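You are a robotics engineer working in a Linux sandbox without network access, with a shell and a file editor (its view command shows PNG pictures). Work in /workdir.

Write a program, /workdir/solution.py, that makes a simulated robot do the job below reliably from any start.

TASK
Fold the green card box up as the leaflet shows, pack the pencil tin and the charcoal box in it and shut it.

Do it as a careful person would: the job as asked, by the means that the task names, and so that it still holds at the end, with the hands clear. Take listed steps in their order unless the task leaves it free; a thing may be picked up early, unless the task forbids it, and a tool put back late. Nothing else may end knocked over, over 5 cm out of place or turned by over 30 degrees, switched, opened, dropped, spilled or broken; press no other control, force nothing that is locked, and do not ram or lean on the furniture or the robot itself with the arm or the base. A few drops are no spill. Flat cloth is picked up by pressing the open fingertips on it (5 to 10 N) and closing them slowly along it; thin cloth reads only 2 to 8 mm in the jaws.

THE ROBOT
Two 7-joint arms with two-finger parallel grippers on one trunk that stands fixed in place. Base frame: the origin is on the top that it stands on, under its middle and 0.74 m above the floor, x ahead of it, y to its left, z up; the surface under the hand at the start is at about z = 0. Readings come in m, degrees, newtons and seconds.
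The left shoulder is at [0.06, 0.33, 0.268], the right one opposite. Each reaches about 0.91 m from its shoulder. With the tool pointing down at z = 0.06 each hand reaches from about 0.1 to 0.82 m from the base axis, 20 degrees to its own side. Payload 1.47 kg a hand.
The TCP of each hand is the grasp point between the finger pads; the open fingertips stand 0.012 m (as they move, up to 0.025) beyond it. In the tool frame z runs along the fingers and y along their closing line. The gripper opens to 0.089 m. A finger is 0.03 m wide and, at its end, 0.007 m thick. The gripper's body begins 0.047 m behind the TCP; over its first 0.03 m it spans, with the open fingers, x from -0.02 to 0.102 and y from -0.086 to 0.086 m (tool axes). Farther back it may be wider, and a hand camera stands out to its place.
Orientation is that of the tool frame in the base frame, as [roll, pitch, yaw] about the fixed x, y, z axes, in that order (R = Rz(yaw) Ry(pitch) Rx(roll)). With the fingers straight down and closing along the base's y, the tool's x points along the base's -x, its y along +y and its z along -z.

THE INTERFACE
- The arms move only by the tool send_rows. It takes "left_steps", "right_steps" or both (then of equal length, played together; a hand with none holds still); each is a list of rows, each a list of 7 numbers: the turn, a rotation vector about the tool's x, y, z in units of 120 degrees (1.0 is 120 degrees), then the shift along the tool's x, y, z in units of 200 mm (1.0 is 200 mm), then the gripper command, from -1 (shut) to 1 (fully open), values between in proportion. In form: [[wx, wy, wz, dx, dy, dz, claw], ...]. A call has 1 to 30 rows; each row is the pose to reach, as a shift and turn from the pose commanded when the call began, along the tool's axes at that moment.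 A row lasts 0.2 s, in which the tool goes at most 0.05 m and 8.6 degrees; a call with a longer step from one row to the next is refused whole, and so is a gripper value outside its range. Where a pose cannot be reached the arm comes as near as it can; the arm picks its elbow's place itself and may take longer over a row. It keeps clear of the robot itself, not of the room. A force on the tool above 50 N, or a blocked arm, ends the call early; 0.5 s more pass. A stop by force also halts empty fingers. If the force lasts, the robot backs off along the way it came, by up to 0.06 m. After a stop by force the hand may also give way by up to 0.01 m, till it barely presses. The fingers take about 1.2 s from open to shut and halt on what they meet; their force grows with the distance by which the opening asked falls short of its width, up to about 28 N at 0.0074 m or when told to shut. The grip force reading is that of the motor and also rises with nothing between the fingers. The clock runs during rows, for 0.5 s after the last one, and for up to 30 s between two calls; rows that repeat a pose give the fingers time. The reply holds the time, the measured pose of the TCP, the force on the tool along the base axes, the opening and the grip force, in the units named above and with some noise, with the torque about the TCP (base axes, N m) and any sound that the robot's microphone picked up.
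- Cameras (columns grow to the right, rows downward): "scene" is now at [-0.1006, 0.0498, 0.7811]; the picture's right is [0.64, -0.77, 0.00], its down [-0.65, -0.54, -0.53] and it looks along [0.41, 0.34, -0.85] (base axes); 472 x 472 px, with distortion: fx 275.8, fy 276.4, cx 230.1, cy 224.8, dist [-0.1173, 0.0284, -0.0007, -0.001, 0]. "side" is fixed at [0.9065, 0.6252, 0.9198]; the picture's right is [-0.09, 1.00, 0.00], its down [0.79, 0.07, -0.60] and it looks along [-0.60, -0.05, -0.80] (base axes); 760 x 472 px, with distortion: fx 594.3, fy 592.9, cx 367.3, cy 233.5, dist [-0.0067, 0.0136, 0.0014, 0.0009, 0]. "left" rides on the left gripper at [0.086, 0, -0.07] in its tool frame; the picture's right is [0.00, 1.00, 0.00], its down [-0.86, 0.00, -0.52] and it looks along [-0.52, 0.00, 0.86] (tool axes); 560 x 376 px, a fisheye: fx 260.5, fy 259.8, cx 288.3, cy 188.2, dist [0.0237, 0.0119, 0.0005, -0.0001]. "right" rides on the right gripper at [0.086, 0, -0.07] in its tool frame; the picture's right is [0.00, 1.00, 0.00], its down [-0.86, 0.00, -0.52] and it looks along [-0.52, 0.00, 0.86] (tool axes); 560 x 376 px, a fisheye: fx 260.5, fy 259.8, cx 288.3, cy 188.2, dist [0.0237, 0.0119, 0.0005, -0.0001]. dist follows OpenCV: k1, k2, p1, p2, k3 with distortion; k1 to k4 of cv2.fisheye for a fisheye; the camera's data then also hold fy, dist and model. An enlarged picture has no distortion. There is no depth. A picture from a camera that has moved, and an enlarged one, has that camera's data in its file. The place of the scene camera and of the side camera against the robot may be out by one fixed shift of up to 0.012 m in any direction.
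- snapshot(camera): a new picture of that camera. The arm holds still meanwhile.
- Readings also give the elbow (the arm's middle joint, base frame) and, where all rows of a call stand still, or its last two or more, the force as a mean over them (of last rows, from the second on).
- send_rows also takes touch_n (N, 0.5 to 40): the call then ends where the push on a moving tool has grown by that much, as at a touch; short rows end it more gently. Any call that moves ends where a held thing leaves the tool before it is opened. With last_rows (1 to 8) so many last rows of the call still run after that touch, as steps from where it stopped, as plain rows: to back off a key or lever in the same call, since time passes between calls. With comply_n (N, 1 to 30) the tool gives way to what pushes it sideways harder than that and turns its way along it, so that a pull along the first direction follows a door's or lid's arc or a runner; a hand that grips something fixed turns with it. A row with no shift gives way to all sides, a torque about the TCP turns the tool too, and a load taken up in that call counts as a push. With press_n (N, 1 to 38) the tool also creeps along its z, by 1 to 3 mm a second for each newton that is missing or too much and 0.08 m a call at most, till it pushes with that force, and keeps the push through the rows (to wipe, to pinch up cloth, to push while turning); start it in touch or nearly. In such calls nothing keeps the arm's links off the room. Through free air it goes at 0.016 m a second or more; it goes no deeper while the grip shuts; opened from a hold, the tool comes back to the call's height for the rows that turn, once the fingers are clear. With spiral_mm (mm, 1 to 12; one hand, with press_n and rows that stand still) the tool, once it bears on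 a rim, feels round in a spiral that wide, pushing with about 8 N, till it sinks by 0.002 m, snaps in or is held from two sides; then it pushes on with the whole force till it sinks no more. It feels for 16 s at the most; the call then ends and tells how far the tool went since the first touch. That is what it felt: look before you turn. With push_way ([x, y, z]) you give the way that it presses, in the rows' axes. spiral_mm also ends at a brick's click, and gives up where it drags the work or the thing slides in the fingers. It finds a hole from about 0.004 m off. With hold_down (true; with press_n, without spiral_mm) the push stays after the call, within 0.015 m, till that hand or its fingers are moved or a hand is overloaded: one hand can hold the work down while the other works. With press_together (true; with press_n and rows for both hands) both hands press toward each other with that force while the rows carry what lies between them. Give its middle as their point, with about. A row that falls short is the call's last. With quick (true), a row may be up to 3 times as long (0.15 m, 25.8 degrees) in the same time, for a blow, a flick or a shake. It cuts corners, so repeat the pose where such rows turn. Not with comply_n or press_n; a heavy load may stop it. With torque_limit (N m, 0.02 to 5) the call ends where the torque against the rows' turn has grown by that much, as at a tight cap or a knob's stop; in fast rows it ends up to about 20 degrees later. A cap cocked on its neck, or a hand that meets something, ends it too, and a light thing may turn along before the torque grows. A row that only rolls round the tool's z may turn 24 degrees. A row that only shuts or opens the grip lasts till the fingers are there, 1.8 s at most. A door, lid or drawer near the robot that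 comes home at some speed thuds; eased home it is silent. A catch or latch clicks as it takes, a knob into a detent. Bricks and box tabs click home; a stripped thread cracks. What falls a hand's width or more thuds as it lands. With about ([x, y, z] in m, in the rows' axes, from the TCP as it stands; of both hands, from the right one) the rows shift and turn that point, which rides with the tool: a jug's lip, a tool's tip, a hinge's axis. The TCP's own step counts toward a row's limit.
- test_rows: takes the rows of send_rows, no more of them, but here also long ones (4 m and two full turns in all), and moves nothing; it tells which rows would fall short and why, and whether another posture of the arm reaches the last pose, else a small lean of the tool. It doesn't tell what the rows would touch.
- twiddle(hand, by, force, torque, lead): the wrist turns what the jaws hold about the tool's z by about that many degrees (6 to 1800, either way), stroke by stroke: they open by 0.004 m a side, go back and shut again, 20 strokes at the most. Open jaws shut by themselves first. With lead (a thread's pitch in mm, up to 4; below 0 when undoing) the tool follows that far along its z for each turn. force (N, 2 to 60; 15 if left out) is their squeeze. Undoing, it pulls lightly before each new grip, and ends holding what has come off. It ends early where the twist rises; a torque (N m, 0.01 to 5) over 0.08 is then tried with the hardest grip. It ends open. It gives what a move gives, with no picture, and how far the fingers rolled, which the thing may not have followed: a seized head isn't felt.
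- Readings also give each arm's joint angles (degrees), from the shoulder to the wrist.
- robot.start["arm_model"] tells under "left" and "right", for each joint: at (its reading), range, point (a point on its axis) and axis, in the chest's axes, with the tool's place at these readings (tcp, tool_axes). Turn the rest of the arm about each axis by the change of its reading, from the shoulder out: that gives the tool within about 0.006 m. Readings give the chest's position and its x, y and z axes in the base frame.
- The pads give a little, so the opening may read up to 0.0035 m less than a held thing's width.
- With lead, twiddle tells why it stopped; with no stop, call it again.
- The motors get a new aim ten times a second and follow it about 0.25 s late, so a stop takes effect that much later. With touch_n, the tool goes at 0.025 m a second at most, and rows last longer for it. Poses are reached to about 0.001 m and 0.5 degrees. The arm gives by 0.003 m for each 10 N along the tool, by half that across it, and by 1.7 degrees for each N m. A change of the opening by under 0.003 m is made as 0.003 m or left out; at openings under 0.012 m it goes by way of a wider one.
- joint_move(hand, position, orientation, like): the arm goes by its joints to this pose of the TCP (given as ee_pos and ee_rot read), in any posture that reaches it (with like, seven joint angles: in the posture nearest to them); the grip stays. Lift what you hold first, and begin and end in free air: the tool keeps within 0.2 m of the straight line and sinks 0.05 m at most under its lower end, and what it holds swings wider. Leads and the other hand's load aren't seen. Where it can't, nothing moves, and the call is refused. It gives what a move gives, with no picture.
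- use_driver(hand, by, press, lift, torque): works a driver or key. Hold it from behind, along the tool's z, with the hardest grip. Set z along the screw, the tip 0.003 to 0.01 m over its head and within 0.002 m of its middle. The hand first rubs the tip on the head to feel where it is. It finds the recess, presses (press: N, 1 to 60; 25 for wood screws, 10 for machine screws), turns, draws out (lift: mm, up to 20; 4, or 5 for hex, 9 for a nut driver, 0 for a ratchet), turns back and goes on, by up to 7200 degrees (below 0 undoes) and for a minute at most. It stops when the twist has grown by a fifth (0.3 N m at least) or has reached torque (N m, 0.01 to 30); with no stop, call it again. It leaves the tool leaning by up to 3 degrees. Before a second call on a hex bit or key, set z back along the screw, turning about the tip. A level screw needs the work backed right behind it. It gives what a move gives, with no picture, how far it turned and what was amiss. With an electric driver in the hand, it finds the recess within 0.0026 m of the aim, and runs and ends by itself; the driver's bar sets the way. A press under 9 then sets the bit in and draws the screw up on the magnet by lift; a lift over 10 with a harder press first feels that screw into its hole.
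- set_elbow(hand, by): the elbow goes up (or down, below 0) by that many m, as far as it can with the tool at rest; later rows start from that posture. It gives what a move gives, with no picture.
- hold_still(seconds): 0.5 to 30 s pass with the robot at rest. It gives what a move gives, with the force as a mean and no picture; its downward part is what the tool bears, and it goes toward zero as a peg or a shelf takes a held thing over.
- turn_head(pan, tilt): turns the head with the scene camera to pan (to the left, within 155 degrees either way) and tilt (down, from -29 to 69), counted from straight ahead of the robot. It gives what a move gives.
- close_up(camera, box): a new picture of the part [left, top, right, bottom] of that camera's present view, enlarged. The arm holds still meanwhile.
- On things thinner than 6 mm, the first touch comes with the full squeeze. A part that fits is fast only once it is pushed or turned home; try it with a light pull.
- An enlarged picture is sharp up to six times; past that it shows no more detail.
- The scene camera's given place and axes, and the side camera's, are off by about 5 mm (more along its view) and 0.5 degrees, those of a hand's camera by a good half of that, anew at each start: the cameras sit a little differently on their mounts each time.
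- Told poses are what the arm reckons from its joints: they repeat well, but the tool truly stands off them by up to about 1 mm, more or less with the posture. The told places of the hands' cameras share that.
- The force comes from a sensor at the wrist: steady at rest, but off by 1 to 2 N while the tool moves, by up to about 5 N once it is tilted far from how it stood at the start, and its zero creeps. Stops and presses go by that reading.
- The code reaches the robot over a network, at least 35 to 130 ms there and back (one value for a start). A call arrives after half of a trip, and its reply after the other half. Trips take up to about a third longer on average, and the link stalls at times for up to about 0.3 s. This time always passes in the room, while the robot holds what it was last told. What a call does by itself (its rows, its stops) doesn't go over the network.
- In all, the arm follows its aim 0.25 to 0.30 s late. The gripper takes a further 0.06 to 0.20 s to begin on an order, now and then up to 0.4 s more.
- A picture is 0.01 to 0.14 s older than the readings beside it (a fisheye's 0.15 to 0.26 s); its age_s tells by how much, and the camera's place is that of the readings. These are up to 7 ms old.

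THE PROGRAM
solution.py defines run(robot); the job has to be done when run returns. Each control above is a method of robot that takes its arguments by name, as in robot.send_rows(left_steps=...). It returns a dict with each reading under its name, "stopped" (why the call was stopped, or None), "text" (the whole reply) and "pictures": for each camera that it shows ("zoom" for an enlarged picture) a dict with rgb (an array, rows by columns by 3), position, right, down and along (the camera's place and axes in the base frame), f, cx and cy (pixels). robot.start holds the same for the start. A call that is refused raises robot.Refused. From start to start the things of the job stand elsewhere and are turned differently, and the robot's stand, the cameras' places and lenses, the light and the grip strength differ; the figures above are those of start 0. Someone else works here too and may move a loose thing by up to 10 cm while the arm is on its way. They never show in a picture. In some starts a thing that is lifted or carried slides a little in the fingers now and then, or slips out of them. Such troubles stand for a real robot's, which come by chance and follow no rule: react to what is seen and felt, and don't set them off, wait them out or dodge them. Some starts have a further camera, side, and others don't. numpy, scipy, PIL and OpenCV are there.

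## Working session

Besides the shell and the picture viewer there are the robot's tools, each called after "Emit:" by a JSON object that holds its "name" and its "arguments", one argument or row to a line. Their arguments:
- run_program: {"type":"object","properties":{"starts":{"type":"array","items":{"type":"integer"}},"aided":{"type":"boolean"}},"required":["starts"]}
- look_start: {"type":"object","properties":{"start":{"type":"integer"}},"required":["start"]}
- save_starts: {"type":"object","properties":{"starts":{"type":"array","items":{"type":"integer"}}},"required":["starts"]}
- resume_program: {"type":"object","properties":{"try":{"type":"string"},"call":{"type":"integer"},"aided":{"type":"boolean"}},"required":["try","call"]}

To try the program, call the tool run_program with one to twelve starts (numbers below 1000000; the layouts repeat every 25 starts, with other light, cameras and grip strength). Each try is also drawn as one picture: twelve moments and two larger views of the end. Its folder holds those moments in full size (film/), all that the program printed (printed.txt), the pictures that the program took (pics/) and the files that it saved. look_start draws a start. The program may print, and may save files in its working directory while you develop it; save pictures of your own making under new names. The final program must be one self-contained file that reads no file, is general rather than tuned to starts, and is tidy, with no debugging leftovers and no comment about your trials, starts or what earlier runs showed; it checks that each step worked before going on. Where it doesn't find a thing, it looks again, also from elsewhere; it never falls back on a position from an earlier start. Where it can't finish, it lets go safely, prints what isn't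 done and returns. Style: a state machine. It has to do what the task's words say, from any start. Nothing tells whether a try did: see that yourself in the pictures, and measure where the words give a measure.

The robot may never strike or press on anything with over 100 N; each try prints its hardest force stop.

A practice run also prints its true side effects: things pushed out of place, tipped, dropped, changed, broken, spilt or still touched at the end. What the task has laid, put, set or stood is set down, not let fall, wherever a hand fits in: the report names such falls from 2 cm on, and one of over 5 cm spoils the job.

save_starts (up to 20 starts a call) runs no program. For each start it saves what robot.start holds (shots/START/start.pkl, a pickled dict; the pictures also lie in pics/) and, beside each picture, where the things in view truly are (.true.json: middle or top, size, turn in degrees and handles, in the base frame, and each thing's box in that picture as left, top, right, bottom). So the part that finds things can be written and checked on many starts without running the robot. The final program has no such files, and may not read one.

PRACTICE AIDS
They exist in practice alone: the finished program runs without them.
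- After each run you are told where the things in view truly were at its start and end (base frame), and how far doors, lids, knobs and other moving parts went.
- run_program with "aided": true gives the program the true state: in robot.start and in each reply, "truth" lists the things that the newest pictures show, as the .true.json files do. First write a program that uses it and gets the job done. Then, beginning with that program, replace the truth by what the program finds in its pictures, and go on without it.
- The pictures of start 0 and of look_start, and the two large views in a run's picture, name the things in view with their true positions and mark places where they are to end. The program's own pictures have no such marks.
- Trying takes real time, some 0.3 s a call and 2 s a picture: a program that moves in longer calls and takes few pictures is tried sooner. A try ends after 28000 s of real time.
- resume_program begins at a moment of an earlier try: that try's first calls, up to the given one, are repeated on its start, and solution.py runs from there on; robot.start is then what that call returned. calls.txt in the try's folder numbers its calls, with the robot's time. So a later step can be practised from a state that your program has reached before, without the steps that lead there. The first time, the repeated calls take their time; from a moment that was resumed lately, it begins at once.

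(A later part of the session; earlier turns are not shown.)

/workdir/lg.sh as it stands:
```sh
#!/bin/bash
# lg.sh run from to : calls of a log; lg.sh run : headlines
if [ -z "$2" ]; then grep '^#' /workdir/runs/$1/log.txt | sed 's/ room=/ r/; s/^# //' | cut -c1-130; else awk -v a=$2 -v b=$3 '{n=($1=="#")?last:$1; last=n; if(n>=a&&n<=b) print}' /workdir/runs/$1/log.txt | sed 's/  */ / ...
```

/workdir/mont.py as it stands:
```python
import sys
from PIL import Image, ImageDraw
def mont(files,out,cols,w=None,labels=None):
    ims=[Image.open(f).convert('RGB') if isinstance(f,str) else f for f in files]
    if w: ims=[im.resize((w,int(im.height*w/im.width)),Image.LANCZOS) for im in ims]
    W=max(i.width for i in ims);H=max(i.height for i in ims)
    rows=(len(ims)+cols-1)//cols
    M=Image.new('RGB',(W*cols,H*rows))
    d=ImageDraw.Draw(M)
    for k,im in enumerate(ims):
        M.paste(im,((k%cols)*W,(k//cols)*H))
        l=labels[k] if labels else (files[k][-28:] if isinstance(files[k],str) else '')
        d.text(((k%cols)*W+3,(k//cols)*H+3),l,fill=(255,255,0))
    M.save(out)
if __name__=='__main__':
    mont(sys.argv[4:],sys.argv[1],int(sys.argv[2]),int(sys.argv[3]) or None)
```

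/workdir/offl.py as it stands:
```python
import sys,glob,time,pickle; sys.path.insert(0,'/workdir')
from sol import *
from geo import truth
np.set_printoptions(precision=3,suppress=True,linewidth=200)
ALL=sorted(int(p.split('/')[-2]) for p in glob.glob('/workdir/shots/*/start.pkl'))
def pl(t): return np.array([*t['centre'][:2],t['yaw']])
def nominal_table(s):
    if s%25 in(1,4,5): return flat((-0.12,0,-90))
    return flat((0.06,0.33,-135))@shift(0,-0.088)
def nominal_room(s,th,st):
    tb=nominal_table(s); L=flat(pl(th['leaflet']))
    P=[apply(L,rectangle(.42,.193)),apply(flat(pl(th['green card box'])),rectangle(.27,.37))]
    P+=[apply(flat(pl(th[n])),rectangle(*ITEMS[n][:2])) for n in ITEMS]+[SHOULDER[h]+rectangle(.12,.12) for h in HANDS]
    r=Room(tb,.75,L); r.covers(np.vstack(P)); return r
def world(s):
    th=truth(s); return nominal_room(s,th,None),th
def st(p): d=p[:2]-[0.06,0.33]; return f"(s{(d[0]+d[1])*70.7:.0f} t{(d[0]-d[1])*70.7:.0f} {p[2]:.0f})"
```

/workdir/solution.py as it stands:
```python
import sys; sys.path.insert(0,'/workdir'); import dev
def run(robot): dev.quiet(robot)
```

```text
truly, at the end (base frame, m): green card box middle [0.4, 0.478, 0.002], turned 158.0 degrees; pencil tin middle [0.413, 0.501, 0.012], turned 157.0 degrees; green card box inside top [0.4, 0.477, 0.003], turned 158.0 degrees; charcoal box middle [0.389, 0.441, 0.012], turned 158.0 degrees; green card box wall top middle [0.429, 0.551, 0.051], turned to 82.9 degrees (shut 90.0, open 0.0); green card box lid middle [0.398, 0.472, 0.048], turned to 94.4 degrees (shut 90.0, open 0.0); green card box front wall middle [0.431, 0.554, 0.026], turned to 89.5 degrees (shut 90.0, open 0.0); green card box inner wall middle [0.428, 0.548, 0.027], turned to 96.2 degrees (shut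 90.0, open 0.0); green card box left front ear middle [0.483, 0.53, 0.026], turned to 89.6 degrees (shut 90.0, open 0.0); green card box right front ear middle [0.376, 0.572, 0.026], turned to 89.6 degrees (shut 90.0, open 0.0); green card box back wall middle [0.37, 0.401, 0.026], turned to 87.8 degrees (shut 90.0, open 0.0); green card box right back ear middle [0.317, 0.427, 0.026], turned to 89.8 degrees (shut 90.0, open 0.0); green card box left back ear middle [0.427, 0.384, 0.026], turned to 90.9 degrees (shut 90.0, open 0.0); green card box right lid wing middle [0.323, 0.504, 0.029], turned to 92.0 degrees (shut 90.0, open 0.0); green card box left lid wing middle [0.474, 0.444, 0.029], turned to 92.3 degrees (shut 90.0, open 0.0); green card box right side middle [0.32, 0.51, 0.026], turned to 89.6 degrees (shut 90.0, open 0.0)
truly, parts that move: green card box right back ear turns from 90 (shut) to 0 (open) degrees: 0 at the start, -41.6 to 157.8 on the way, 89.8 at the end; green card box right side turns from 90 (shut) to 0 (open) degrees: 0 at the start, 0 to 150 on the way, 89.6 at the end; green card box left back ear turns from 90 (shut) to 0 (open) degrees: 0 at the start, -29 to 158.5 on the way, 90.9 at the end; green card box left side turns from 90 (shut) to 0 (open) degrees: 0 at the start, 0 to 147 on the way, 89.5 at the end; green card box right lid wing turns from 90 (shut) to 0 (open) degrees: 0 at the start, 0 to 154.8 on the way, 92 at the end; green card box right front ear turns from 90 (shut) to 0 (open) degrees: -0 at the start, -41.7 to 154.8 on the way, 89.6 at the end; green card box left lid wing turns from 90 (shut) to 0 (open) degrees: 0 at the start, 0 to 155.6 on the way, 92.3 at the end; green card box back wall turns from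 90 (shut) to 0 (open) degrees: -0 at the start, -1.9 to 90.6 on the way, 87.8 at the end
# TROUBLE at 323 in crease: the left wing doesn't come up
# END missing [] t=969 calls=531 wall=1311 cpu=105 leaflet (0,0,0.0)

start 125: the program ran to its end; ended at 798 s after 513 calls; force stops 0; side effects: none; picture: runs/082_start125/film.png
truly, at the start (base frame, m): green card box middle [0.383, 0.464, 0.002], turned 139.0 degrees; pencil tin middle [0.565, 0.709, 0.009], turned -103.0 degrees; green card box inside top [0.381, 0.463, 0.003], turned 139.0 degrees; charcoal box middle [0.085, 0.18, 0.009], turned 90.0 degrees; green card box front wall middle [0.453, 0.544, 0.002], turned to -0.0 degrees (shut 90.0, open 0.0); green card box wall top middle [0.471, 0.565, 0.002], turned to -0.0 degrees (shut 90.0, open 0.0); green card box left side middle [0.466, 0.39, 0.002], turned to 0.0 degrees (shut 90.0, open 0.0); green card box left front ear middle [0.537, 0.471, 0.002], turned to -0.0 degrees (shut 90.0, open 0.0); green card box leaflet middle [0.55, 0.288, 0.133], turned -133.0 degrees; green card box inner wall middle [0.489, 0.585, 0.002], turned to 0.0 degrees (shut 90.0, open 0.0); green card box right side middle [0.299, 0.537, 0.002], turned to 0.0 degrees (shut 90.0, open 0.0); green card box right front ear middle [0.37, 0.618, 0.002], turned to -0.0 degrees (shut 90.0, open 0.0); green card box back wall middle [0.312, 0.384, 0.002], turned to -0.0 degrees (shut 90.0, open 0.0); green card box left back ear middle [0.396, 0.311, 0.002], turned to 0.0 degrees (shut 90.0, open 0.0); green card box right back ear middle [0.229, 0.458, 0.002], turned to 0.0 degrees (shut 90.0, open 0.0); green card box lid middle [0.246, 0.308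, 0.002], turned to 0.0 degrees (shut 90.0, open 0.0)
truly, at the end (base frame, m): green card box middle [0.36, 0.488, 0.002], turned 139.0 degrees; pencil tin middle [0.565, 0.709, 0.009], turned -103.0 degrees; green card box inside top [0.359, 0.487, 0.003], turned 139.0 degrees; charcoal box middle [0.085, 0.18, 0.009], turned 90.0 degrees; green card box inner wall middle [0.441, 0.581, 0.054], turned to 3.1 degrees (shut 90.0, open 0.0); green card box wall top middle [0.443, 0.583, 0.027], turned to 66.5 degrees (shut 90.0, open 0.0); green card box right front ear middle [0.367, 0.585, 0.027], turned to 91.9 degrees (shut 90.0, open 0.0); green card box front wall middle [0.428, 0.567, 0.012], turned to 26.2 degrees (shut 90.0, open 0.0); green card box left front ear middle [0.456, 0.509, 0.027], turned to 89.4 degrees (shut 90.0, open 0.0); green card box right back ear middle [0.265, 0.469, 0.027], turned to 92.7 degrees (shut 90.0, open 0.0); green card box left back ear middle [0.355, 0.39, 0.027], turned to 91.7 degrees (shut 90.0, open 0.0); green card box back wall middle [0.291, 0.408, 0.002], turned to 0.0 degrees (shut 90.0, open 0.0); green card box right side middle [0.294, 0.545, 0.026], turned to 88.0 degrees (shut 90.0, open 0.0); green card box left side middle [0.427, 0.431, 0.026], turned to 87.2 degrees (shut 90.0, open 0.0); green card box lid middle [0.225, 0.331, 0.002], turned to -0.0 degrees (shut 90.0, open 0.0); green card box right lid wing middle [0.146, 0.395, 0.002], turned to 0.1 degrees (shut 90.0, open 0.0)
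truly, parts that move: green card box front wall turns from 90 (shut) to 0 (open) degrees: -0 at the start, -0.1 to 52.3 on the way, 26.2 at the end; green card box wall top turns from 90 (shut) to 0 (open) degrees: -0 at the start, -0 to 113.2 on the way, 66.5 at the end; green card box left side turns from 90 (shut) to 0 (open) degrees: 0 at the start, 0 to 146 on the way, 87.2 at the end; green card box left front ear turns from 90 (shut) to 0 (open) degrees: -0 at the start, -27.5 to 153.8 on the way, 89.4 at the end; green card box inner wall turns from 90 (shut) to 0 (open) degrees: 0 at the start, 0 to 16.1 on the way, 3.1 at the end; green card box right side turns from 90 (shut) to 0 (open) degrees: 0 at the start, 0 to 150.4 on the way, 88 at the end; green card box right front ear turns from 90 (shut) to 0 (open) degrees: -0 at the start, -43.1 to 157.4 on the way, 91.9 at the end; green card box back wall turns from 90 (shut) to 0 (open) degrees: -0 at the start, -0.2 to 0.3 on the way, 0 at the end
# TROUBLE at 432 in crease: the inner wall doesn't come home
# TROUBLE at 471 in crease: the inner wall doesn't come home
# TROUBLE at 509 in crease: the inner wall doesn't come home
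# END missing ['front wall', 'right wing', 'left wing', 'flap', 'back wall', 'pencil tin', 'charcoal box', 'lid'] t=798
```

```bash
cd /workdir; cp sol.py solution.py; ./lg.sh 082_start125 | tail -16; cat /tmp/fakes_4.txt; grep '^#' /tmp/f4.txt | grep -v AUDIT | cut -c1-130 | tail -12
```

```text
249 t=387 shift_box  [front wall] v0 by left r24 at (389,497,132.0) -> (369,497,139.5)
LEAFLET 266 moved (0,-0,-0.0) err (5,-8,1.4) updated
266 t=412 crease  [front wall] v0 by left r24 at (370,498,139.5)
TROUBLE at 308 in crease: the inner wall doesn't come home
LEAFLET 318 moved (0,-0,-0.0) err (-19,2,-0.6) updated
318 t=512 crease  [front wall] v0 by left r24 at (367,497,139.1)
TROUBLE at 349 in crease: the inner wall doesn't come home
356 t=569 crease  [front wall] v0 by left r24 at (366,495,139.1)
TROUBLE at 390 in crease: the inner wall doesn't come home
397 t=628 crease  [front wall] v0 by left r24 at (364,494,139.0)
TROUBLE at 432 in crease: the inner wall doesn't come home
439 t=688 crease  [front wall] v0 by left r24 at (363,492,138.9)
TROUBLE at 471 in crease: the inner wall doesn't come home
478 t=743 crease  [front wall] v0 by left r24 at (361,491,138.9)
TROUBLE at 509 in crease: the inner wall doesn't come home
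END missing ['front wall', 'right wing', 'left wing', 'flap', 'back wall', 'pencil tin', 'charcoal box', 'lid'] t=798 calls=513 wa
== 4 18 states
# TROUBLE at 297 in crease: the right arm finds no clear way
# TROUBLE at 354 in choose: found no place with room for the right front ear
# TROUBLE at 355 in recover: the right arm finds nowhere to rest
# TROUBLE at 362 in choose: found no place with room for the right front ear
# TROUBLE at 366 in choose: found no place with room for the right front ear
# TROUBLE at 370 in choose: found no place with room for the right front ear
# END missing ['right front ear', 'left front ear', 'front wall', 'right wing', 'left wing', 'flap', 'back wal
# OK left back ear 92 true -1
# 297 t=415 crease  [right back ear] v1 by right room=9 at (261,-445,-147.1)
# TROUBLE at 297 in crease: the right arm finds no clear way
# 304 t=422 shift_box  [right back ear] v1 by right room=12 at (261,-445,-147.1) -> (261,-459,-152.4)
# 323 t=445 crease  [right back ear] v1 by right room=12 at (261,-459,-152.4)
# OK right back ear 92 true -1
# TROUBLE at 354 in choose: found no place with room for the right front ear
# TROUBLE at 355 in recover: the right arm finds nowhere to rest
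# TROUBLE at 362 in choose: found no place with room for the right front ear
# TROUBLE at 366 in choose: found no place with room for the right front ear
# TROUBLE at 370 in choose: found no place with room for the right front ear
# END missing ['right front ear', 'left front ear', 'front wall', 'right wing', 'left wing', 'flap', 'back wall', 'pencil tin', 'c
```

```bash
cd /workdir && ./lg.sh 082_start125 267 309 140; echo; ./lg.sh 082_start147 | grep -n 'front wall' 
```

```text
 267 t=415 go<travel:924 r tip=[-45.7 80.9 135.8] F=[0.3 1. 1.2] w=0.0 
 268 t=417 go<travel:924 r tip=[6.9 55.2 99.] F=[0.4 1.2 1.4] w=0.0 
 269 t=418 hold go<travel:924 r tip=[7. 55.2 99.9] F=[0.1 1.1 1.4] w=0.0 
 270 t=420 go<travel:924 r tip=[9.3 54.9 101.1] F=[0.2 1. 1.4] w=0.0 
 271 t=420 snap look_at_box<approach:1499 
 272 t=420 snap look_at_box<approach:1499 
 272 trk lr (369,499,139.2) n=279 f=0.78 sd=0.2,0.08 0s
 272 ERR (1,-1,-0.4) p(6,2,1.6) c(4,-5,-1.7)
 273 t=421 approach<hold:1595 r tip=[9.2 55.5 101.1] F=[0.1 1. 1.5] w=0.0 
 274 t=425 hold:1612 r tip=[9.4 55.4 22.4] F=[-0.1 1.1 1.8] w=0.0 
 275 t=426 hold:1614 r tip=[9.3 55.4 14.6] F=[0.2 1.1 1.5] w=0.0 
 276 t=429 hold:1619 r tip=[9.4 55.8 13.6] F=[-1.4 0.9 25.8] w=0.0 
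 277 t=432 go<travel:924 l tip=[-0.8 -176.9 86.7] F=[-0.4 0.2 0.5] w=39.9 O=[-1 1 26] 
 278 t=433 hold go<travel:924 l tip=[-0.7 -176.4 86.8] F=[-0.3 0.2 0.2] w=39.9 O=[-2 1 26] 
 279 t=433 snap look_at_box<approach:1499 
 280 t=433 snap look_at_box<approach:1499 
 280 trk lr (369,499,139.2) n=291 f=0.94 sd=0.2,0.06 0s
 280 ERR (1,-1,-0.4) c(4,-5,-1.7)
 281 t=434 approach<land:1595 l tip=[-0.6 -176.4 86.9] F=[-0.3 0.2 0.2] w=39.9 O=[-1 1 26] 
 282 t=438 land<front_wall:1643 l tip=[-0.2 -175.7 8.9] F=[-0.2 -0.2 0.4] w=39.9 O=[-1 0 26] 
 283 t=439 land<front_wall:1647 l tip=[-0.1 -177. 2.8] F=[-0.3 0.2 0.2] w=39.9 O=[-1 1 26] 
 284 t=443 front_wall:1761 l tip=[-0.9 -146.7 39.4] F=[-0.2 -8.9 4.6] w=41.4 O=[-1 4 26] IW=16 WT=30
 285 t=444 front_wall:1762 l tip=[-0.4 -171.6 3.2] F=[-0.3 0. 0.2] w=39.9 O=[-2 5 27] IW=1 WT=7
 286 t=449 front_wall:1763 l tip=[-0.1 -123.9 68.1] F=[-1.7 -2.5 0.4] w=40.3 O=[-1 4 27] FW=28 IW=14 WT=29
 287 t=454 front_wall:1769 l tip=[0.3 -66.1 51.6] F=[-0.6 -3.7 3.9] w=40.7 O=[-2 5 26] FW=52 IW=10 LFE=95 WT=101
 288 t=458 front_wall:1770 l tip=[0.2 -40. 56.] F=[2.2 -1.7 8.3] w=40.7 O=[-1 4 26] FW=51 LFE=92 LS=90 WT=103
 289 t=466 hold front_wall:1771 l tip=[0.1 -39.9 55.9] F=[1.9 -1.7 8.2] w=40.7 O=[-1 4 26] LFE=94 RFE=95
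 290 t=469 front_wall:1772 l tip=[-0.2 -157.1 67.9] F=[-0.5 0.3 0.4] w=54.0 O=[-2 5 27] FW=26 IW=2 LFE=90 LS=87 RFE=92 WT=60
 291 t=473 front_wall:1777 l tip=[0.5 -62.2 45.9] F=[0.2 -2.9 3.7] w=57.4 O=[-1 4 26] FW=49 IW=6 LFE=105 RFE=103 RS=88 WT=107
 292 t=476 front_wall:1778 l tip=[-0.1 -69. 21.9] F=[0.1 -3. 6.7] w=36.9 O=[-1 4 26] FW=51 IW=8 LFE=114 RFE=113 WT=106
 293 t=478 front_wall:1779 l tip=[-0.3 -74.4 13.7] F=[0.1 -0.9 5.] w=33.1 O=[-1 4 26] FW=42 IW=9 LFE=96 RFE=92 RS=89 WT=108 STOP row 5 (left
 294 t=479 front_wall:1779 l tip=[-0.2 -74.5 10.9] F=[2.4 0.7 16.6] w=33.4 O=[-1 4 26] 
 295 t=480 front_wall:1781 l tip=[-0.2 -77.7 10.6] F=[0.6 -0.3 12.4] w=31.2 O=[-1 4 26] FW=39 LFE=94 LS=89 RFE=90 RS=90 WT=109
 296 t=481 front_wall:1782 l tip=[-0.1 -78. 10.6] F=[0.7 -0.8 12.3] w=31.2 O=[-1 4 26] 
 297 t=484 front_wall:1785 l tip=[0. -70.5 9.1] F=[1.3 -4.6 6.1] w=44.1 O=[-1 4 26] LFE=107 RFE=107
 298 t=485 front_wall:1781 l tip=[0.1 -77.6 10.1] F=[1.2 -1.4 10.4] w=30.8 O=[-1 4 26] LFE=105 RFE=105
 299 t=486 front_wall:1782 l tip=[-0. -77.8 10.1] F=[1. -1.8 10.2] w=30.8 O=[-1 4 26] 
 300 t=488 front_wall:1785 l tip=[-0.3 -70.3 8.8] F=[0.4 -3.7 6.1] w=44.1 O=[-1 4 26] LFE=111 RFE=112
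 301 t=490 front_wall:1781 l tip=[-0.4 -77.6 9.9] F=[1.1 -1.3 10.9] w=30.8 O=[-1 4 26] LFE=105 RFE=105 WT=110
 302 t=491 front_wall:1782 l tip=[-0.3 -77.8 9.9] F=[1.1 -1.6 10.8] w=30.8 O=[-1 4 26] FW=38
 303 t=493 front_wall:1785 l tip=[-0.4 -70.5 9.1] F=[1.1 -4.6 6.3] w=43.7 O=[-1 4 26] LFE=112 RFE=113 RS=89
 304 t=495 front_wall:1781 l tip=[-0.2 -77.4 10.2] F=[1.1 -1.1 10.6] w=30.4 O=[-1 4 26] LFE=111 RFE=111
 305 t=496 front_wall:1782 l tip=[-0.2 -77.6 10.1] F=[0.9 -1.7 10.4] w=30.4 O=[-1 4 26] LFE=110 RFE=110
 306 t=498 front_wall:1785 l tip=[0.1 -70.9 9.1] F=[-0.6 -4.9 5.6] w=43.3 O=[-1 4 26] LFE=113 RFE=114
 307 t=500 front_wall:1786 l tip=[-0.3 -80.1 8.1] F=[-1.9 -2.3 4.6] w=37.2 O=[-1 4 26] FW=30 LFE=92 RFE=92 WT=113
 308 t=501 front_wall:1787 l tip=[0. -78.6 82.7] F=[-0.3 -0.1 -0.1] w=31.9 O=[-1 4 26] FW=26 IW=3 LFE=90 LS=87 WT=64
# TROUBLE at 308 in crease: the inner wall doesn't come home
 309 t=502 let_go<recover:2216 l tip=[0.1 -79.1 94.7] F=[-0.3 0. -0.1] w=31.5 O=[-1 4 26] 

14:159 t=267 clear charcoal box [front wall] v0 by left r24 at (406,492,137.0) -> (386,512,157.3)
15:178 t=303 shift_box  [front wall] v0 by left r24 at (406,492,137.0) -> (386,492,144.5)
16:191 t=326 crease  [front wall] v0 by left r24 at (386,491,143.9)
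17:OK front wall 90 true 90
```

```bash
cd /workdir && for r in 125 147 145 146 127 156 163 130; do echo == $r; grep -E 'front_wall:17(61|62|63|66|69|70|71|72) ' runs/082_start$r/log.txt | head -8 | sed 's/  */ /g; s/ send / /; s/\[ /[/g; s/ \]/]/g; s/front_wall:17//; s/O=\[[^]]*\]//' | cut -c1-130; done
```

```text
== 125
== 147
== 145
== 146
== 127
== 156
== 163
== 130
```

```bash
cd /workdir && for r in 147 145 146 127 156 163 130; do echo == $r; grep -E 'front_wall:17(61|62|63|69|70) ' runs/082_start$r/log.txt | wc -l;  grep -E 'front_wall(<crease)?:17(61|63|69|70) ' runs/082_start$r/log.txt | head -6 | sed 's/  */ /g; s/ send / /; s/\[ /[/g; s/ \]/]/g; s/front_wall<crease:17//; s/O=\[[^]]*\]//' | cut -c1-130; done
```

```text
== 147
0
 209 t=357 61 l tip=[0.3 -148.2 39.5] F=[0.3 -8.2 3.2] w=41.5  IW=16 WT=30
 211 t=362 63 l tip=[0.1 -125.4 68.4] F=[-1. -1.8 -0.2] w=40.5  FW=27 IW=13 WT=30
 212 t=368 69 l tip=[1. -64.2 47.8] F=[0.1 -1.8 0.8] w=40.5  FW=88 IW=3 WT=15
 213 t=371 70 l tip=[0.5 -40.5 55.8] F=[1.4 -0.6 6.9] w=40.5  FW=91 IW=11 WT=71
== 145
0
 260 t=415 61 l tip=[-0. -147.5 40.1] F=[0.4 -9.6 5.1] w=42.0 el=44  IW=16 WT=31
 262 t=421 63 l tip=[-0.9 -124.8 68.1] F=[-0.9 -3.1 0.7] w=40.5  FW=27 IW=14 WT=30
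 263 t=427 69 l tip=[-0.4 -64. 48.3] F=[-0.1 -2.6 1.3] w=40.5  FW=89 IW=4 WT=14
 264 t=430 70 l tip=[-0.2 -40.2 55.8] F=[2.1 -0.8 6.9] w=40.5  FW=91 IW=12 WT=71
== 146
0
 208 t=365 61 l tip=[1.1 -148.1 39.] F=[1.9 -9. 4.2] w=41.6  IW=16 WT=29
 210 t=371 63 l tip=[-0.1 -125. 68.2] F=[0.2 -2.7 0.1] w=40.3  FW=27 IW=15 WT=29
 211 t=376 69 l tip=[0.4 -65. 50.4] F=[1.2 -1.9 2.5] w=40.3  FW=87 IW=4 WT=15
 212 t=380 70 l tip=[0.5 -40.3 57.1] F=[2.9 -1.1 6.5] w=40.3  FW=91 IW=12 WT=66
== 127
0
 228 t=388 61 l tip=[1. -147.2 39.3] F=[0.4 -9.2 4.1] w=41.4 el=44  IW=16 WT=30
 230 t=394 63 l tip=[0.2 -125.3 68.4] F=[-0.3 -3. 0.6] w=40.3  FW=27 IW=13 WT=29
 231 t=399 69 l tip=[-0.1 -64.4 48.5] F=[-0.7 -2.6 1.2] w=40.3  FW=87 IW=3 WT=13
 232 t=403 70 l tip=[-0. -40.5 56.9] F=[1.9 -1.4 6.6] w=40.3  FW=90 IW=11 WT=68
== 156
0
 277 t=454 61 l tip=[0.3 -147. 38.7] F=[1.1 -8.7 4.6] w=41.6  IW=17 WT=29
 279 t=460 63 l tip=[-0.4 -124.6 67.6] F=[0.1 -2.2 0.7] w=40.0  FW=28 IW=14 WT=27
 280 t=465 69 l tip=[-0.6 -64.7 50.] F=[0.9 -1.9 2.1] w=40.0  FW=87 IW=4 WT=13
 281 t=469 70 l tip=[-0.4 -39.9 56.7] F=[1.9 -0.9 6.4] w=40.5  FW=91 IW=13 LFE=92 WT=65
== 163
0
 310 t=654 61 l tip=[-0.1 -148.4 39.2] F=[1.3 -9.5 4.7] w=42.5 el=41  IW=17 WT=29
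 312 t=660 63 l tip=[0.1 -124.5 68.5] F=[-0.8 -2.6 0.5] w=40.7  FW=29 IW=14 WT=28
 313 t=666 69 l tip=[0.5 -64.1 48.8] F=[0.9 -2.1 1.6] w=40.7  FW=89 IW=4 WT=14
 314 t=669 70 l tip=[0.4 -39.6 55.6] F=[2.1 -0.9 6.4] w=40.7  FW=91 IW=13 WT=71
== 130
0
 674 t=1509 61 l tip=[2.3 -152.3 33.2] F=[-0.6 -14.2 6.1] w=42.9  IW=24 WT=15
 676 t=1515 63 l tip=[1.3 -126.3 67.2] F=[0.5 -3.1 -0.2] w=40.9  FW=23 IW=34 WT=16
 677 t=1520 69 l tip=[-0.1 -64. 48.7] F=[-0.4 -1.9 0.4] w=40.3  FW=18 IW=42 WT=92
 678 t=1524 70 l tip=[-0.3 -38.3 52.1] F=[-0.3 -0. -0.6] w=40.0  FW=8 IW=22 WT=50
 704 t=1576 61 l tip=[-0.4 -140.3 33.] F=[-0.3 -1.8 -0.3] w=40.0 el=54  FW=13 IW=28 WT=91
 706 t=1582 63 l tip=[-0.5 -123.9 67.2] F=[-0.4 0. -0.9] w=40.3 el=56  
```

```bash
cd /workdir && ./lg.sh 082_start168 | tail -16 | head -9; ./lg.sh 082_start168 168 190 150; grep -E 'trk|ERR' runs/082_start125/log.txt | awk '$1>305 && $1<320' | cut -c1-150
```

```text
OK left back ear 93 true 93
140 t=238 crease  [right back ear] v0 by left r21 at (408,491,140.6)
OK right back ear 91 true 92
168 t=280 crease  [right front ear] v0 by left r24 at (408,489,140.3)
TROUBLE at 185 in crease: the fingers came down on something
192 t=315 crease  [right front ear] v0 by left r24 at (408,488,140.2)
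TROUBLE at 204 in crease: the fingers came down on something
211 t=338 crease  [right front ear] v0 by left r24 at (407,487,140.2)
TROUBLE at 223 in crease: the fingers came down on something
 168 t=280 snap watch_leaflet<choose:1466 
# 168 t=280 crease [right front ear] v0 by left room=24 at (408,489,140.3)
 169 t=283 go<travel:924 r tip=[4.4 54.2 101.2] F=[0.3 0.7 0.5] w=0.0 
 170 t=283 snap look_at_box<approach:1499 
 171 t=283 snap look_at_box<approach:1499 
 171 trk lr (409,489,140.3) n=372 f=0.95 sd=0.3,0.09 0s
 171 ERR (-2,-1,-0.2) c(-3,-4,-2.0)
 172 t=284 approach<hold:1595 r tip=[4.1 53.8 101.4] F=[0.3 0.8 0.5] w=0.0 
 173 t=288 hold:1612 r tip=[4.3 53.8 23.5] F=[0.2 0.7 0.7] w=0.0 
 174 t=290 hold:1614 r tip=[4.4 53.7 15.8] F=[0.3 0.7 0.7] w=0.0 
 175 t=292 hold:1619 r tip=[4.4 54.6 14.1] F=[-2.1 -1.4 25.] w=0.0 
 176 t=295 go<travel:924 l tip=[509.3 108. 229.9] F=[0.4 -0.5 -0.1] w=0.0 O=[-2 -1 25] 
 177 t=297 go<travel:924 l tip=[381. -26.2 164.3] F=[0.2 -0.7 0.7] w=0.0 O=[-2 -2 25] 
 178 t=299 go<travel:924 l tip=[201.9 -94.2 98.1] F=[-0.2 -0.3 0.1] w=0.0 O=[-2 -2 25] 
 179 t=300 go<travel:924 l tip=[137.3 -99.6 76.] F=[0.1 -0.2 0.3] w=0.0 O=[-2 -1 25] 
 180 t=302 hold go<travel:924 l tip=[137.2 -99.6 76.1] F=[0.1 -0.3 0.2] w=0.0 O=[-2 -1 25] 
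 181 t=304 go<travel:924 l tip=[135.3 -100.1 74.7] F=[0.2 -0.4 0.2] w=0.0 O=[-2 -1 25] 
 182 t=304 snap look_at_box<approach:1499 
 183 t=304 snap look_at_box<approach:1499 
 183 trk lr (409,489,140.3) n=308 f=0.84 sd=0.2,0.08 0s
 183 ERR (-2,-1,-0.0) c(-3,-4,-2.0)
 184 t=305 approach<ear:1595 l tip=[135.3 -100.2 74.8] F=[0.1 -0.3 0.] w=0.0 O=[-2 -1 25] 
 185 t=308 ear:1725 l tip=[135.6 -99.5 16.6] F=[0.2 -0.4 0.5] w=0.0 O=[-2 -1 25] 
# TROUBLE at 185 in crease: the fingers came down on something
 186 t=310 let_go<recover:2216 l tip=[135.1 -99.2 95.1] F=[-0.1 -0.2 0.] w=0.0 O=[-2 -1 25] 
 187 t=312 release<let_go:1633 r tip=[3.9 53.5 79.9] F=[0.3 0.8 0.5] w=0.0 
 188 t=313 hold release<let_go:1634 r tip=[4. 53.5 79.9] F=[0.3 0.7 0.6] w=0.0 
 189 t=315 release<let_go:1634 r tip=[5.5 48.8 111.6] F=[0.3 0.7 0.3] w=0.0 
 190 t=315 snap look_at_box<recover:1499 
  314 trk lr (367,497,139.2) n=325 f=0.88 sd=0.2,0.07 FW=26~1.1(14, 0) WT=36~3.6(2, 1) 1s
  317 trk lrl (367,497,139.1) n=511 f=0.86 sd=0.2,0.06 FW=28~0.4(23, 1) WT=35~0.9(1, 2) 1s
  317 ERR (0,-1,-0.4) WT-29 IW+30 c(4,-5,-1.7)
```

```bash
cd /workdir && ls runs/082_start149/pics | head -12; python mont.py /tmp/a.png 3 470 $(ls runs/082_start149/pics/*scene.png | head -6); cat src/50_shot*; cat v_sur.py
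```

```text
000_left.json
000_left.png
000_right.json
000_right.png
000_scene.json
000_scene.png
000_side.json
000_side.png
003_left.json
003_left.png
004_right.json
004_right.png
# ---------------------------------------------------------------------------------- pictures

HAND_CAMERA = pose(np.array([[0, 1, 0], [-0.856, 0, -0.517], [-0.517, 0, 0.856]]).T, (0.086, 0, -0.07))

WOOD = np.array([1.19, 1, 0.72])
# How much a colour looks like each thing's: above 0 it does. red and blue are ratios to green.
LOOKS = {
    "card": lambda red, blue, green: np.minimum(0.88 + 9 / green - red, 0.85 - blue) / 0.09,
    "pencil tin": lambda red, blue, green: np.minimum(blue + 0.3 * red - 1.29, np.minimum(red - 0.5, 1.4 - red)) / 0.12,
    "charcoal box": lambda red, blue, green: np.minimum((red - 1.08 - 48 / (green + 16)) / 0.12, (0.72 - blue) / 0.08),
    "leaflet": lambda red, blue, green: np.minimum(np.minimum(blue - 0.5 * red - 0.24, red - 0.85) / 0.05, (green - 70) / 30),
    "table": lambda red, blue, green: (1.43 - red) / 0.14,
    "bare wood": lambda red, blue, green: np.minimum(1.5 - red, red - 1) / 0.08,
    "anything": lambda red, blue, green: green,
}


def fixed_balls():
    """Balls that cover the mast, the arms' columns and their base plates."""
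    parts = MAST + PLUGS + list(COLUMN.values())
    balls = np.array([(*centre, radius) for a, b, radius in parts for centre in np.linspace(a, b, int(norm(np.subtract(b, a)) / radius) + 2)])
    return balls[balls[:, 2] < 0.55, :3], balls[balls[:, 2] < 0.55, 3]


def joined(*sets):
    return np.vstack([balls[0] for balls in sets]), np.concatenate([balls[1] for balls in sets])


def hidden(eye, points, balls):
    """Whether a ball stands between the eye and each point. Balls at the eye itself don't count."""
    centres, radii = balls[0] - eye, balls[1]
    far = norm(centres) > np.maximum(radii + 0.005, 0.055)
    rays = points - eye
    along = np.clip(unit(rays) @ centres[far].T, 0, norm(rays)[..., None])
    return (dot(centres, centres)[far] - 2 * along * (unit(rays) @ centres[far].T) + along ** 2 < radii[far] ** 2).any(-1)


def balanced(rgb):
    """The picture without its colour cast, as told by the well-lit wood of the table."""
    ratios = (rgb / rgb[..., 1:2])[(rgb[..., 1] > 110) & (rgb[..., 0] < 250)]
    wood = ratios[(abs(ratios - WOOD) < (0.16, 1, 0.12)).all(-1) & (ratios[:, 0] - ratios[:, 2] > 0.3)]
    return rgb * np.float32(WOOD / np.median(wood, 0)) if len(wood) > 2000 else rgb


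class Shot:
    """A picture, its camera's pose, and the balls that may hide things in it: the robot's, or those and the leaflet's."""

    def __init__(self, picture, robot, hand=None):
        self.picture, self.robot, self.balls, self.hand = picture, robot, robot, hand
        axes = Rotation.from_matrix(np.array([picture["right"], picture["down"], picture["along"]]).T).as_matrix()
        self.told = self.camera = pose(axes, picture["position"])
        self.colours = np.moveaxis(balanced(cv2.GaussianBlur(picture["rgb"].astype(np.float32), (0, 0), 0.7) + 6), -1, 0)
        self.charts = {}

    def sample(self, pixels):
        """Red, green and blue at the pixels."""
        return np.array([map_coordinates(plane, np.moveaxis(pixels, -1, 0)[::-1], order=1, mode="nearest") for plane in self.colours])

    def chart(self, thing):
        """From -1 to 1, how much each pixel looks like the thing; 0 where it is too dark or shows the robot."""
        if thing not in self.charts:
            red, green, blue = self.colours
            chart = np.clip(LOOKS[thing](red / green, blue / green, green), -1, 1) * np.clip(self.colours.max(0) / 15 - 1, 0, 1)
            if thing in ITEMS and self.hand:
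                chart = cv2.morphologyEx(chart, cv2.MORPH_CLOSE, np.ones((13, 13)))
            (centres, radii), turns = self.robot if thing == "leaflet" else self.balls, np.arange(0, 360, 20)[:, None]
            for ray, radius in zip(centres - self.camera[:3, 3], radii):
                if norm(ray) > max(radius + 0.005, 0.055) and dot(unit(ray), self.camera[:3, 2]) > 0.3:
                    across = unit(np.cross(ray, UP + 0.01))
                    ring = ray + (cos(turns) * across + sin(turns) * np.cross(unit(ray), across)) * radius / np.sqrt(1 - radius ** 2 / dot(ray, ray))
                    cv2.fillConvexPoly(chart, cv2.convexHull(self.project(ring + self.camera[:3, 3])[0].astype(np.int32)), 0)
            self.charts[thing] = chart
        return self.charts[thing]

    def evidence(self, thing, points):
        """The same for points in the room; 0 where they are out of the picture."""
        pixels, seen = self.project(points)
        column, row = np.moveaxis(np.round(pixels * seen[..., None]).astype(int), -1, 0)
        return self.chart(thing)[row, column] * seen

    def project(self, points, camera=None):
        """Columns and rows of the points, and whether they are in the picture."""
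        picture, k = self.picture, self.picture.get("dist")
        x, y, z = coordinates(np.linalg.inv(self.camera if camera is None else camera), points)
        off_axis = np.arctan2(np.hypot(x, y), z)
        if picture.get("model") == "fisheye":
            scale = off_axis * np.polyval([*k[::-1], 1], off_axis ** 2) / (np.hypot(x, y) + 1e-12)
            u, v, inside = x * scale, y * scale, off_axis < 1.1
        else:
            u, v, inside = x / np.maximum(z, 0.01), y / np.maximum(z, 0.01), off_axis < 0.93
            if k is not None:
                r2 = np.minimum(u * u + v * v, 2)
                scale = np.polyval([k[4], k[1], k[0], 1], r2)
                u, v = (u * scale + 2 * k[2] * u * v + k[3] * (r2 + 2 * u * u), v * scale + k[2] * (r2 + 2 * v * v) + 2 * k[3] * u * v)
        pixels = np.stack([picture["f"] * u + picture["cx"], picture.get("fy", picture["f"]) * v + picture["cy"]], -1)
        return pixels, inside & ((pixels > 2) & (pixels < np.array(picture["rgb"].shape[1::-1]) - 3)).all(-1)


def grid(place, reach, step):
    """Places round this one; reach and step are each a length and an angle."""
    counts = np.round(np.divide(reach, step)).astype(int)[[0, 0, 1]]
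    return place + (np.argwhere(np.ones(2 * counts + 1)) - counts) * np.array(step)[[0, 0, 1]]


def likeness(shot, thing, shape, places):
    """Up to 1, how well a thing at each place suits the picture; shape is (points on it, points beside it)."""
    on, beside = (shot.evidence(thing, apply(flat(places), points)) for points in shape)
    return on.mean(-1) - np.maximum(beside, 0).sum(-1) / max(1, beside.shape[-1])


def locate(shots, thing, shape, places, step, count=1):
    """The places, refined from the best of these, at which a thing suits the pictures best; each with its score."""
    def scores(part):
        return sum(likeness(shot, thing, shape, part) for shot in shots)

    found, rough = [], in_parts(scores, places, 300)
    for _ in range(count):
        best = places[np.argmax(rough)]
        rough[(norm((places - best) * [1, 1, 0]) < 3 * step[0]) & (abs(wrap(places[:, 2] - best[2])) < 3 * step[1])] = -np.inf
        for scale in (0.5, 0.25, 0.12):
            around = grid(best, np.multiply(step, 2 * scale), np.multiply(step, scale))
            fine = scores(around)
            best = around[fine >= fine.max() - 1e-6].mean(0)
        found.append((best, fine.max()))
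    return sorted(found, key=lambda entry: -entry[1])

"""offline check of the survey's first part on the saved starts"""
from offl import *
import sol
class Stop(Exception): pass
for s in map(int,sys.argv[1:]) if sys.argv[1:] else ALL:
    st_=pickle.load(open(f'/workdir/shots/{s}/start.pkl','rb')); room,th=world(s); turns=[]
    class R:
        start=st_; Refused=Stop
        def snapshot(self,camera): return st_
        def turn_head(self,**k): turns.append(1); return st_
    a=Arms(R()); e=Eyes(a); sc=[]
    def stop(**k): raise Stop
    e.look_at_box=stop; loc=locate
    def spy(*x,**k):
        r=loc(*x,**k)
        if len(r) in(1,3) and r[0][1]>.3: sc.append(x[1][0]+f'{r[0][1]:.2f}')
        return r
    sol.locate=spy; t=time.time()
    try: e.survey()
    except Stop: pass
    except Failed as f: print(s,f,sc); continue
    def err(p,q,m=360): d=p-q; return f"({d[0]*1000:.0f},{d[1]*1000:.0f},{(d[2]+m/2)%m-m/2:.0f})"
    T=a.room.table@np.linalg.inv(room.table); y=[round(1000*(coordinates(a.room.table,SHOULDER[h])[1])) for h in HANDS]
    print(s,f'{time.time()-t:.0f}s',len(turns),'table',y,round(heading(np.linalg.inv(a.room.table)[:3,0])),'leaf',err(place_of(a.room.leaflet),pl(th['leaflet'])),'box',err(e.place,pl(th['green card box'])),*[err(e.items[n],pl(th[n]),180) if n in e.items else '-' for n in ITEMS],*sc)
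```

View /tmp/a.png

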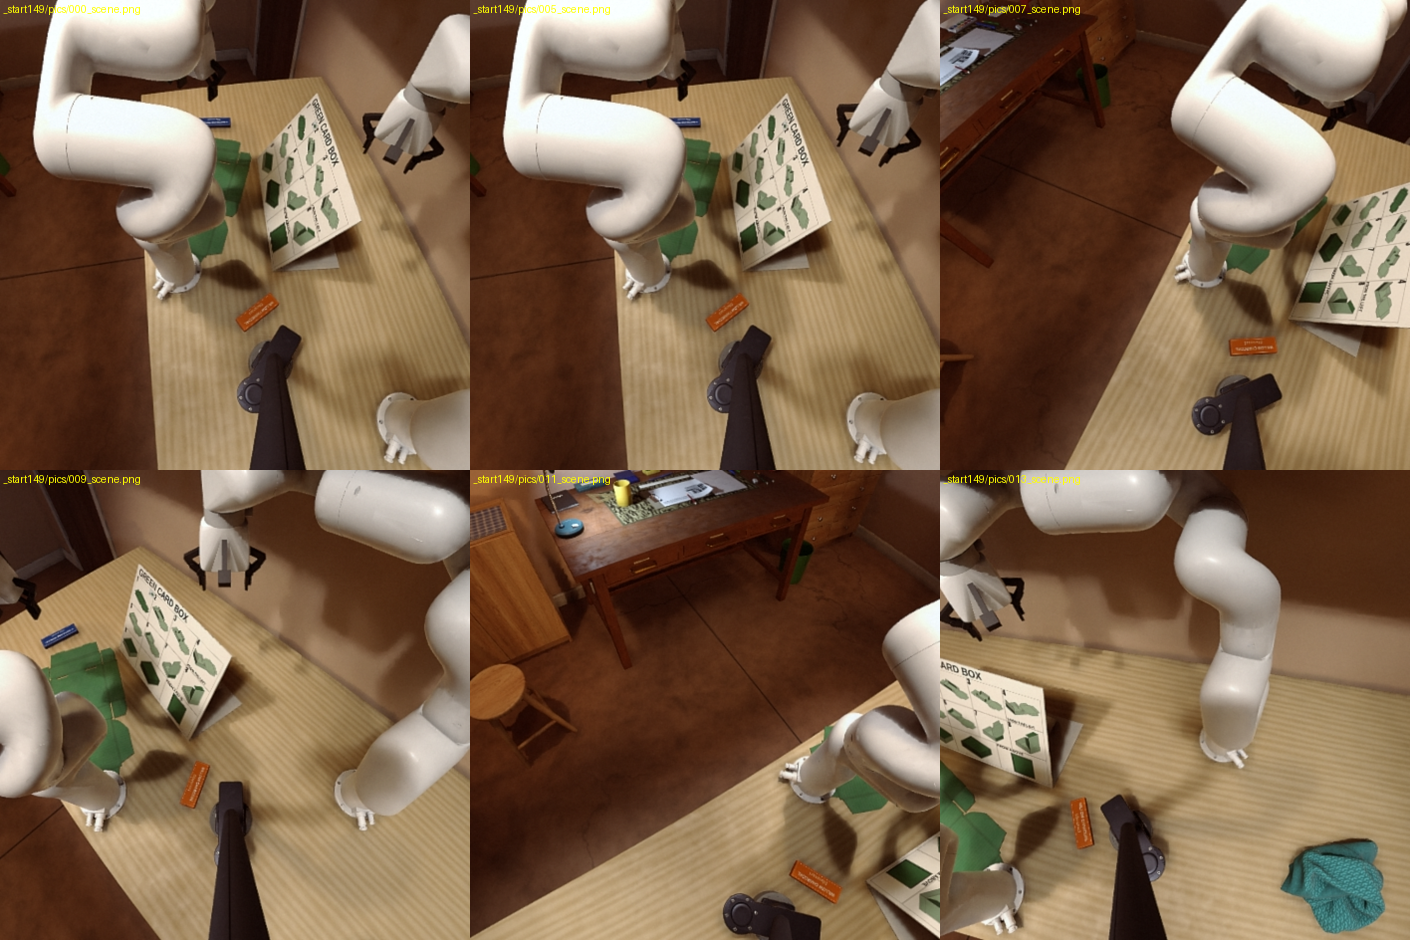

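Emit:
{"name": "save_starts", "arguments": {
  "starts": [149,2000,2001,2002,2004,2005,2007,2008,2009,2010,2011,2012,2013,2014,2015,2016,2017,2018,2019,2020]
}}

```text
shots/149: start.pkl, pics/000_scene.true.json, pics/000_right.true.json, pics/000_left.true.json, pics/000_side.true.json
shots/2000: start.pkl, pics/000_scene.true.json, pics/000_right.true.json, pics/000_left.true.json, pics/000_side.true.json
shots/2001: start.pkl, pics/000_scene.true.json, pics/000_right.true.json, pics/000_left.true.json, pics/000_side.true.json
shots/2002: start.pkl, pics/000_scene.true.json, pics/000_right.true.json, pics/000_left.true.json, pics/000_side.true.json
shots/2004: start.pkl, pics/000_scene.true.json, pics/000_right.true.json, pics/000_left.true.json, pics/000_side.true.json
shots/2005: start.pkl, pics/000_scene.true.json, pics/000_right.true.json, pics/000_left.true.json, pics/000_side.true.json
shots/2007: start.pkl, pics/000_scene.true.json, pics/000_right.true.json, pics/000_left.true.json, pics/000_side.true.json
shots/2008: start.pkl, pics/000_scene.true.json, pics/000_right.true.json, pics/000_left.true.json, pics/000_side.true.json
shots/2009: start.pkl, pics/000_scene.true.json, pics/000_right.true.json, pics/000_left.true.json, pics/000_side.true.json
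shots/2010: start.pkl, pics/000_scene.true.json, pics/000_right.true.json, pics/000_left.true.json, pics/000_side.true.json
shots/2011: start.pkl, pics/000_scene.true.json, pics/000_right.true.json, pics/000_left.true.json, pics/000_side.true.json
shots/2012: start.pkl, pics/000_scene.true.json, pics/000_right.true.json, pics/000_left.true.json, pics/000_side.true.json
start 2013: the simulator could not run this start; take another
shots/2014: start.pkl, pics/000_scene.true.json, pics/000_right.true.json, pics/000_left.true.json, pics/000_side.true.json
shots/2015: start.pkl, pics/000_scene.true.json, pics/000_right.true.json, pics/000_left.true.json, pics/000_side.true.json
shots/2016: start.pkl, pics/000_scene.true.json, pics/000_right.true.json, pics/000_left.true.json, pics/000_side.true.json
shots/2017: start.pkl, pics/000_scene.true.json, pics/000_right.true.json, pics/000_left.true.json, pics/000_side.true.json
shots/2018: start.pkl, pics/000_scene.true.json, pics/000_right.true.json, pics/000_left.true.json, pics/000_side.true.json
shots/2019: start.pkl, pics/000_scene.true.json, pics/000_right.true.json, pics/000_left.true.json, pics/000_side.true.json
shots/2020: start.pkl, pics/000_scene.true.json, pics/000_right.true.json, pics/000_left.true.json, pics/000_side.true.json
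```

Emit:
{"name": "save_starts", "arguments": {
  "starts": [2021,2022,2024,2025,2026,2027,2029,2030,2031,2032,2033,2034,2035,2036,2037,2038,2039,2040,2041,2042]
}}

```text
shots/2021: start.pkl, pics/000_scene.true.json, pics/000_right.true.json, pics/000_left.true.json, pics/000_side.true.json
shots/2022: start.pkl, pics/000_scene.true.json, pics/000_right.true.json, pics/000_left.true.json, pics/000_side.true.json
shots/2024: start.pkl, pics/000_scene.true.json, pics/000_right.true.json, pics/000_left.true.json, pics/000_side.true.json
shots/2025: start.pkl, pics/000_scene.true.json, pics/000_right.true.json, pics/000_left.true.json, pics/000_side.true.json
shots/2026: start.pkl, pics/000_scene.true.json, pics/000_right.true.json, pics/000_left.true.json, pics/000_side.true.json
shots/2027: start.pkl, pics/000_scene.true.json, pics/000_right.true.json, pics/000_left.true.json, pics/000_side.true.json
shots/2029: start.pkl, pics/000_scene.true.json, pics/000_right.true.json, pics/000_left.true.json, pics/000_side.true.json
shots/2030: start.pkl, pics/000_scene.true.json, pics/000_right.true.json, pics/000_left.true.json, pics/000_side.true.json
shots/2031: start.pkl, pics/000_scene.true.json, pics/000_right.true.json, pics/000_left.true.json, pics/000_side.true.json
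shots/2032: start.pkl, pics/000_scene.true.json, pics/000_right.true.json, pics/000_left.true.json, pics/000_side.true.json
shots/2033: start.pkl, pics/000_scene.true.json, pics/000_right.true.json, pics/000_left.true.json, pics/000_side.true.json
shots/2034: start.pkl, pics/000_scene.true.json, pics/000_right.true.json, pics/000_left.true.json, pics/000_side.true.json
shots/2035: start.pkl, pics/000_scene.true.json, pics/000_right.true.json, pics/000_left.true.json, pics/000_side.true.json
shots/2036: start.pkl, pics/000_scene.true.json, pics/000_right.true.json, pics/000_left.true.json, pics/000_side.true.json
shots/2037: start.pkl, pics/000_scene.true.json, pics/000_right.true.json, pics/000_left.true.json, pics/000_side.true.json
shots/2038: start.pkl, pics/000_scene.true.json, pics/000_right.true.json, pics/000_left.true.json, pics/000_side.true.json
shots/2039: start.pkl, pics/000_scene.true.json, pics/000_right.true.json, pics/000_left.true.json, pics/000_side.true.json
start 2040: the simulator could not run this start; take another
shots/2041: start.pkl, pics/000_scene.true.json, pics/000_right.true.json, pics/000_left.true.json, pics/000_side.true.json
shots/2042: start.pkl, pics/000_scene.true.json, pics/000_right.true.json, pics/000_left.true.json, pics/000_side.true.json
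```

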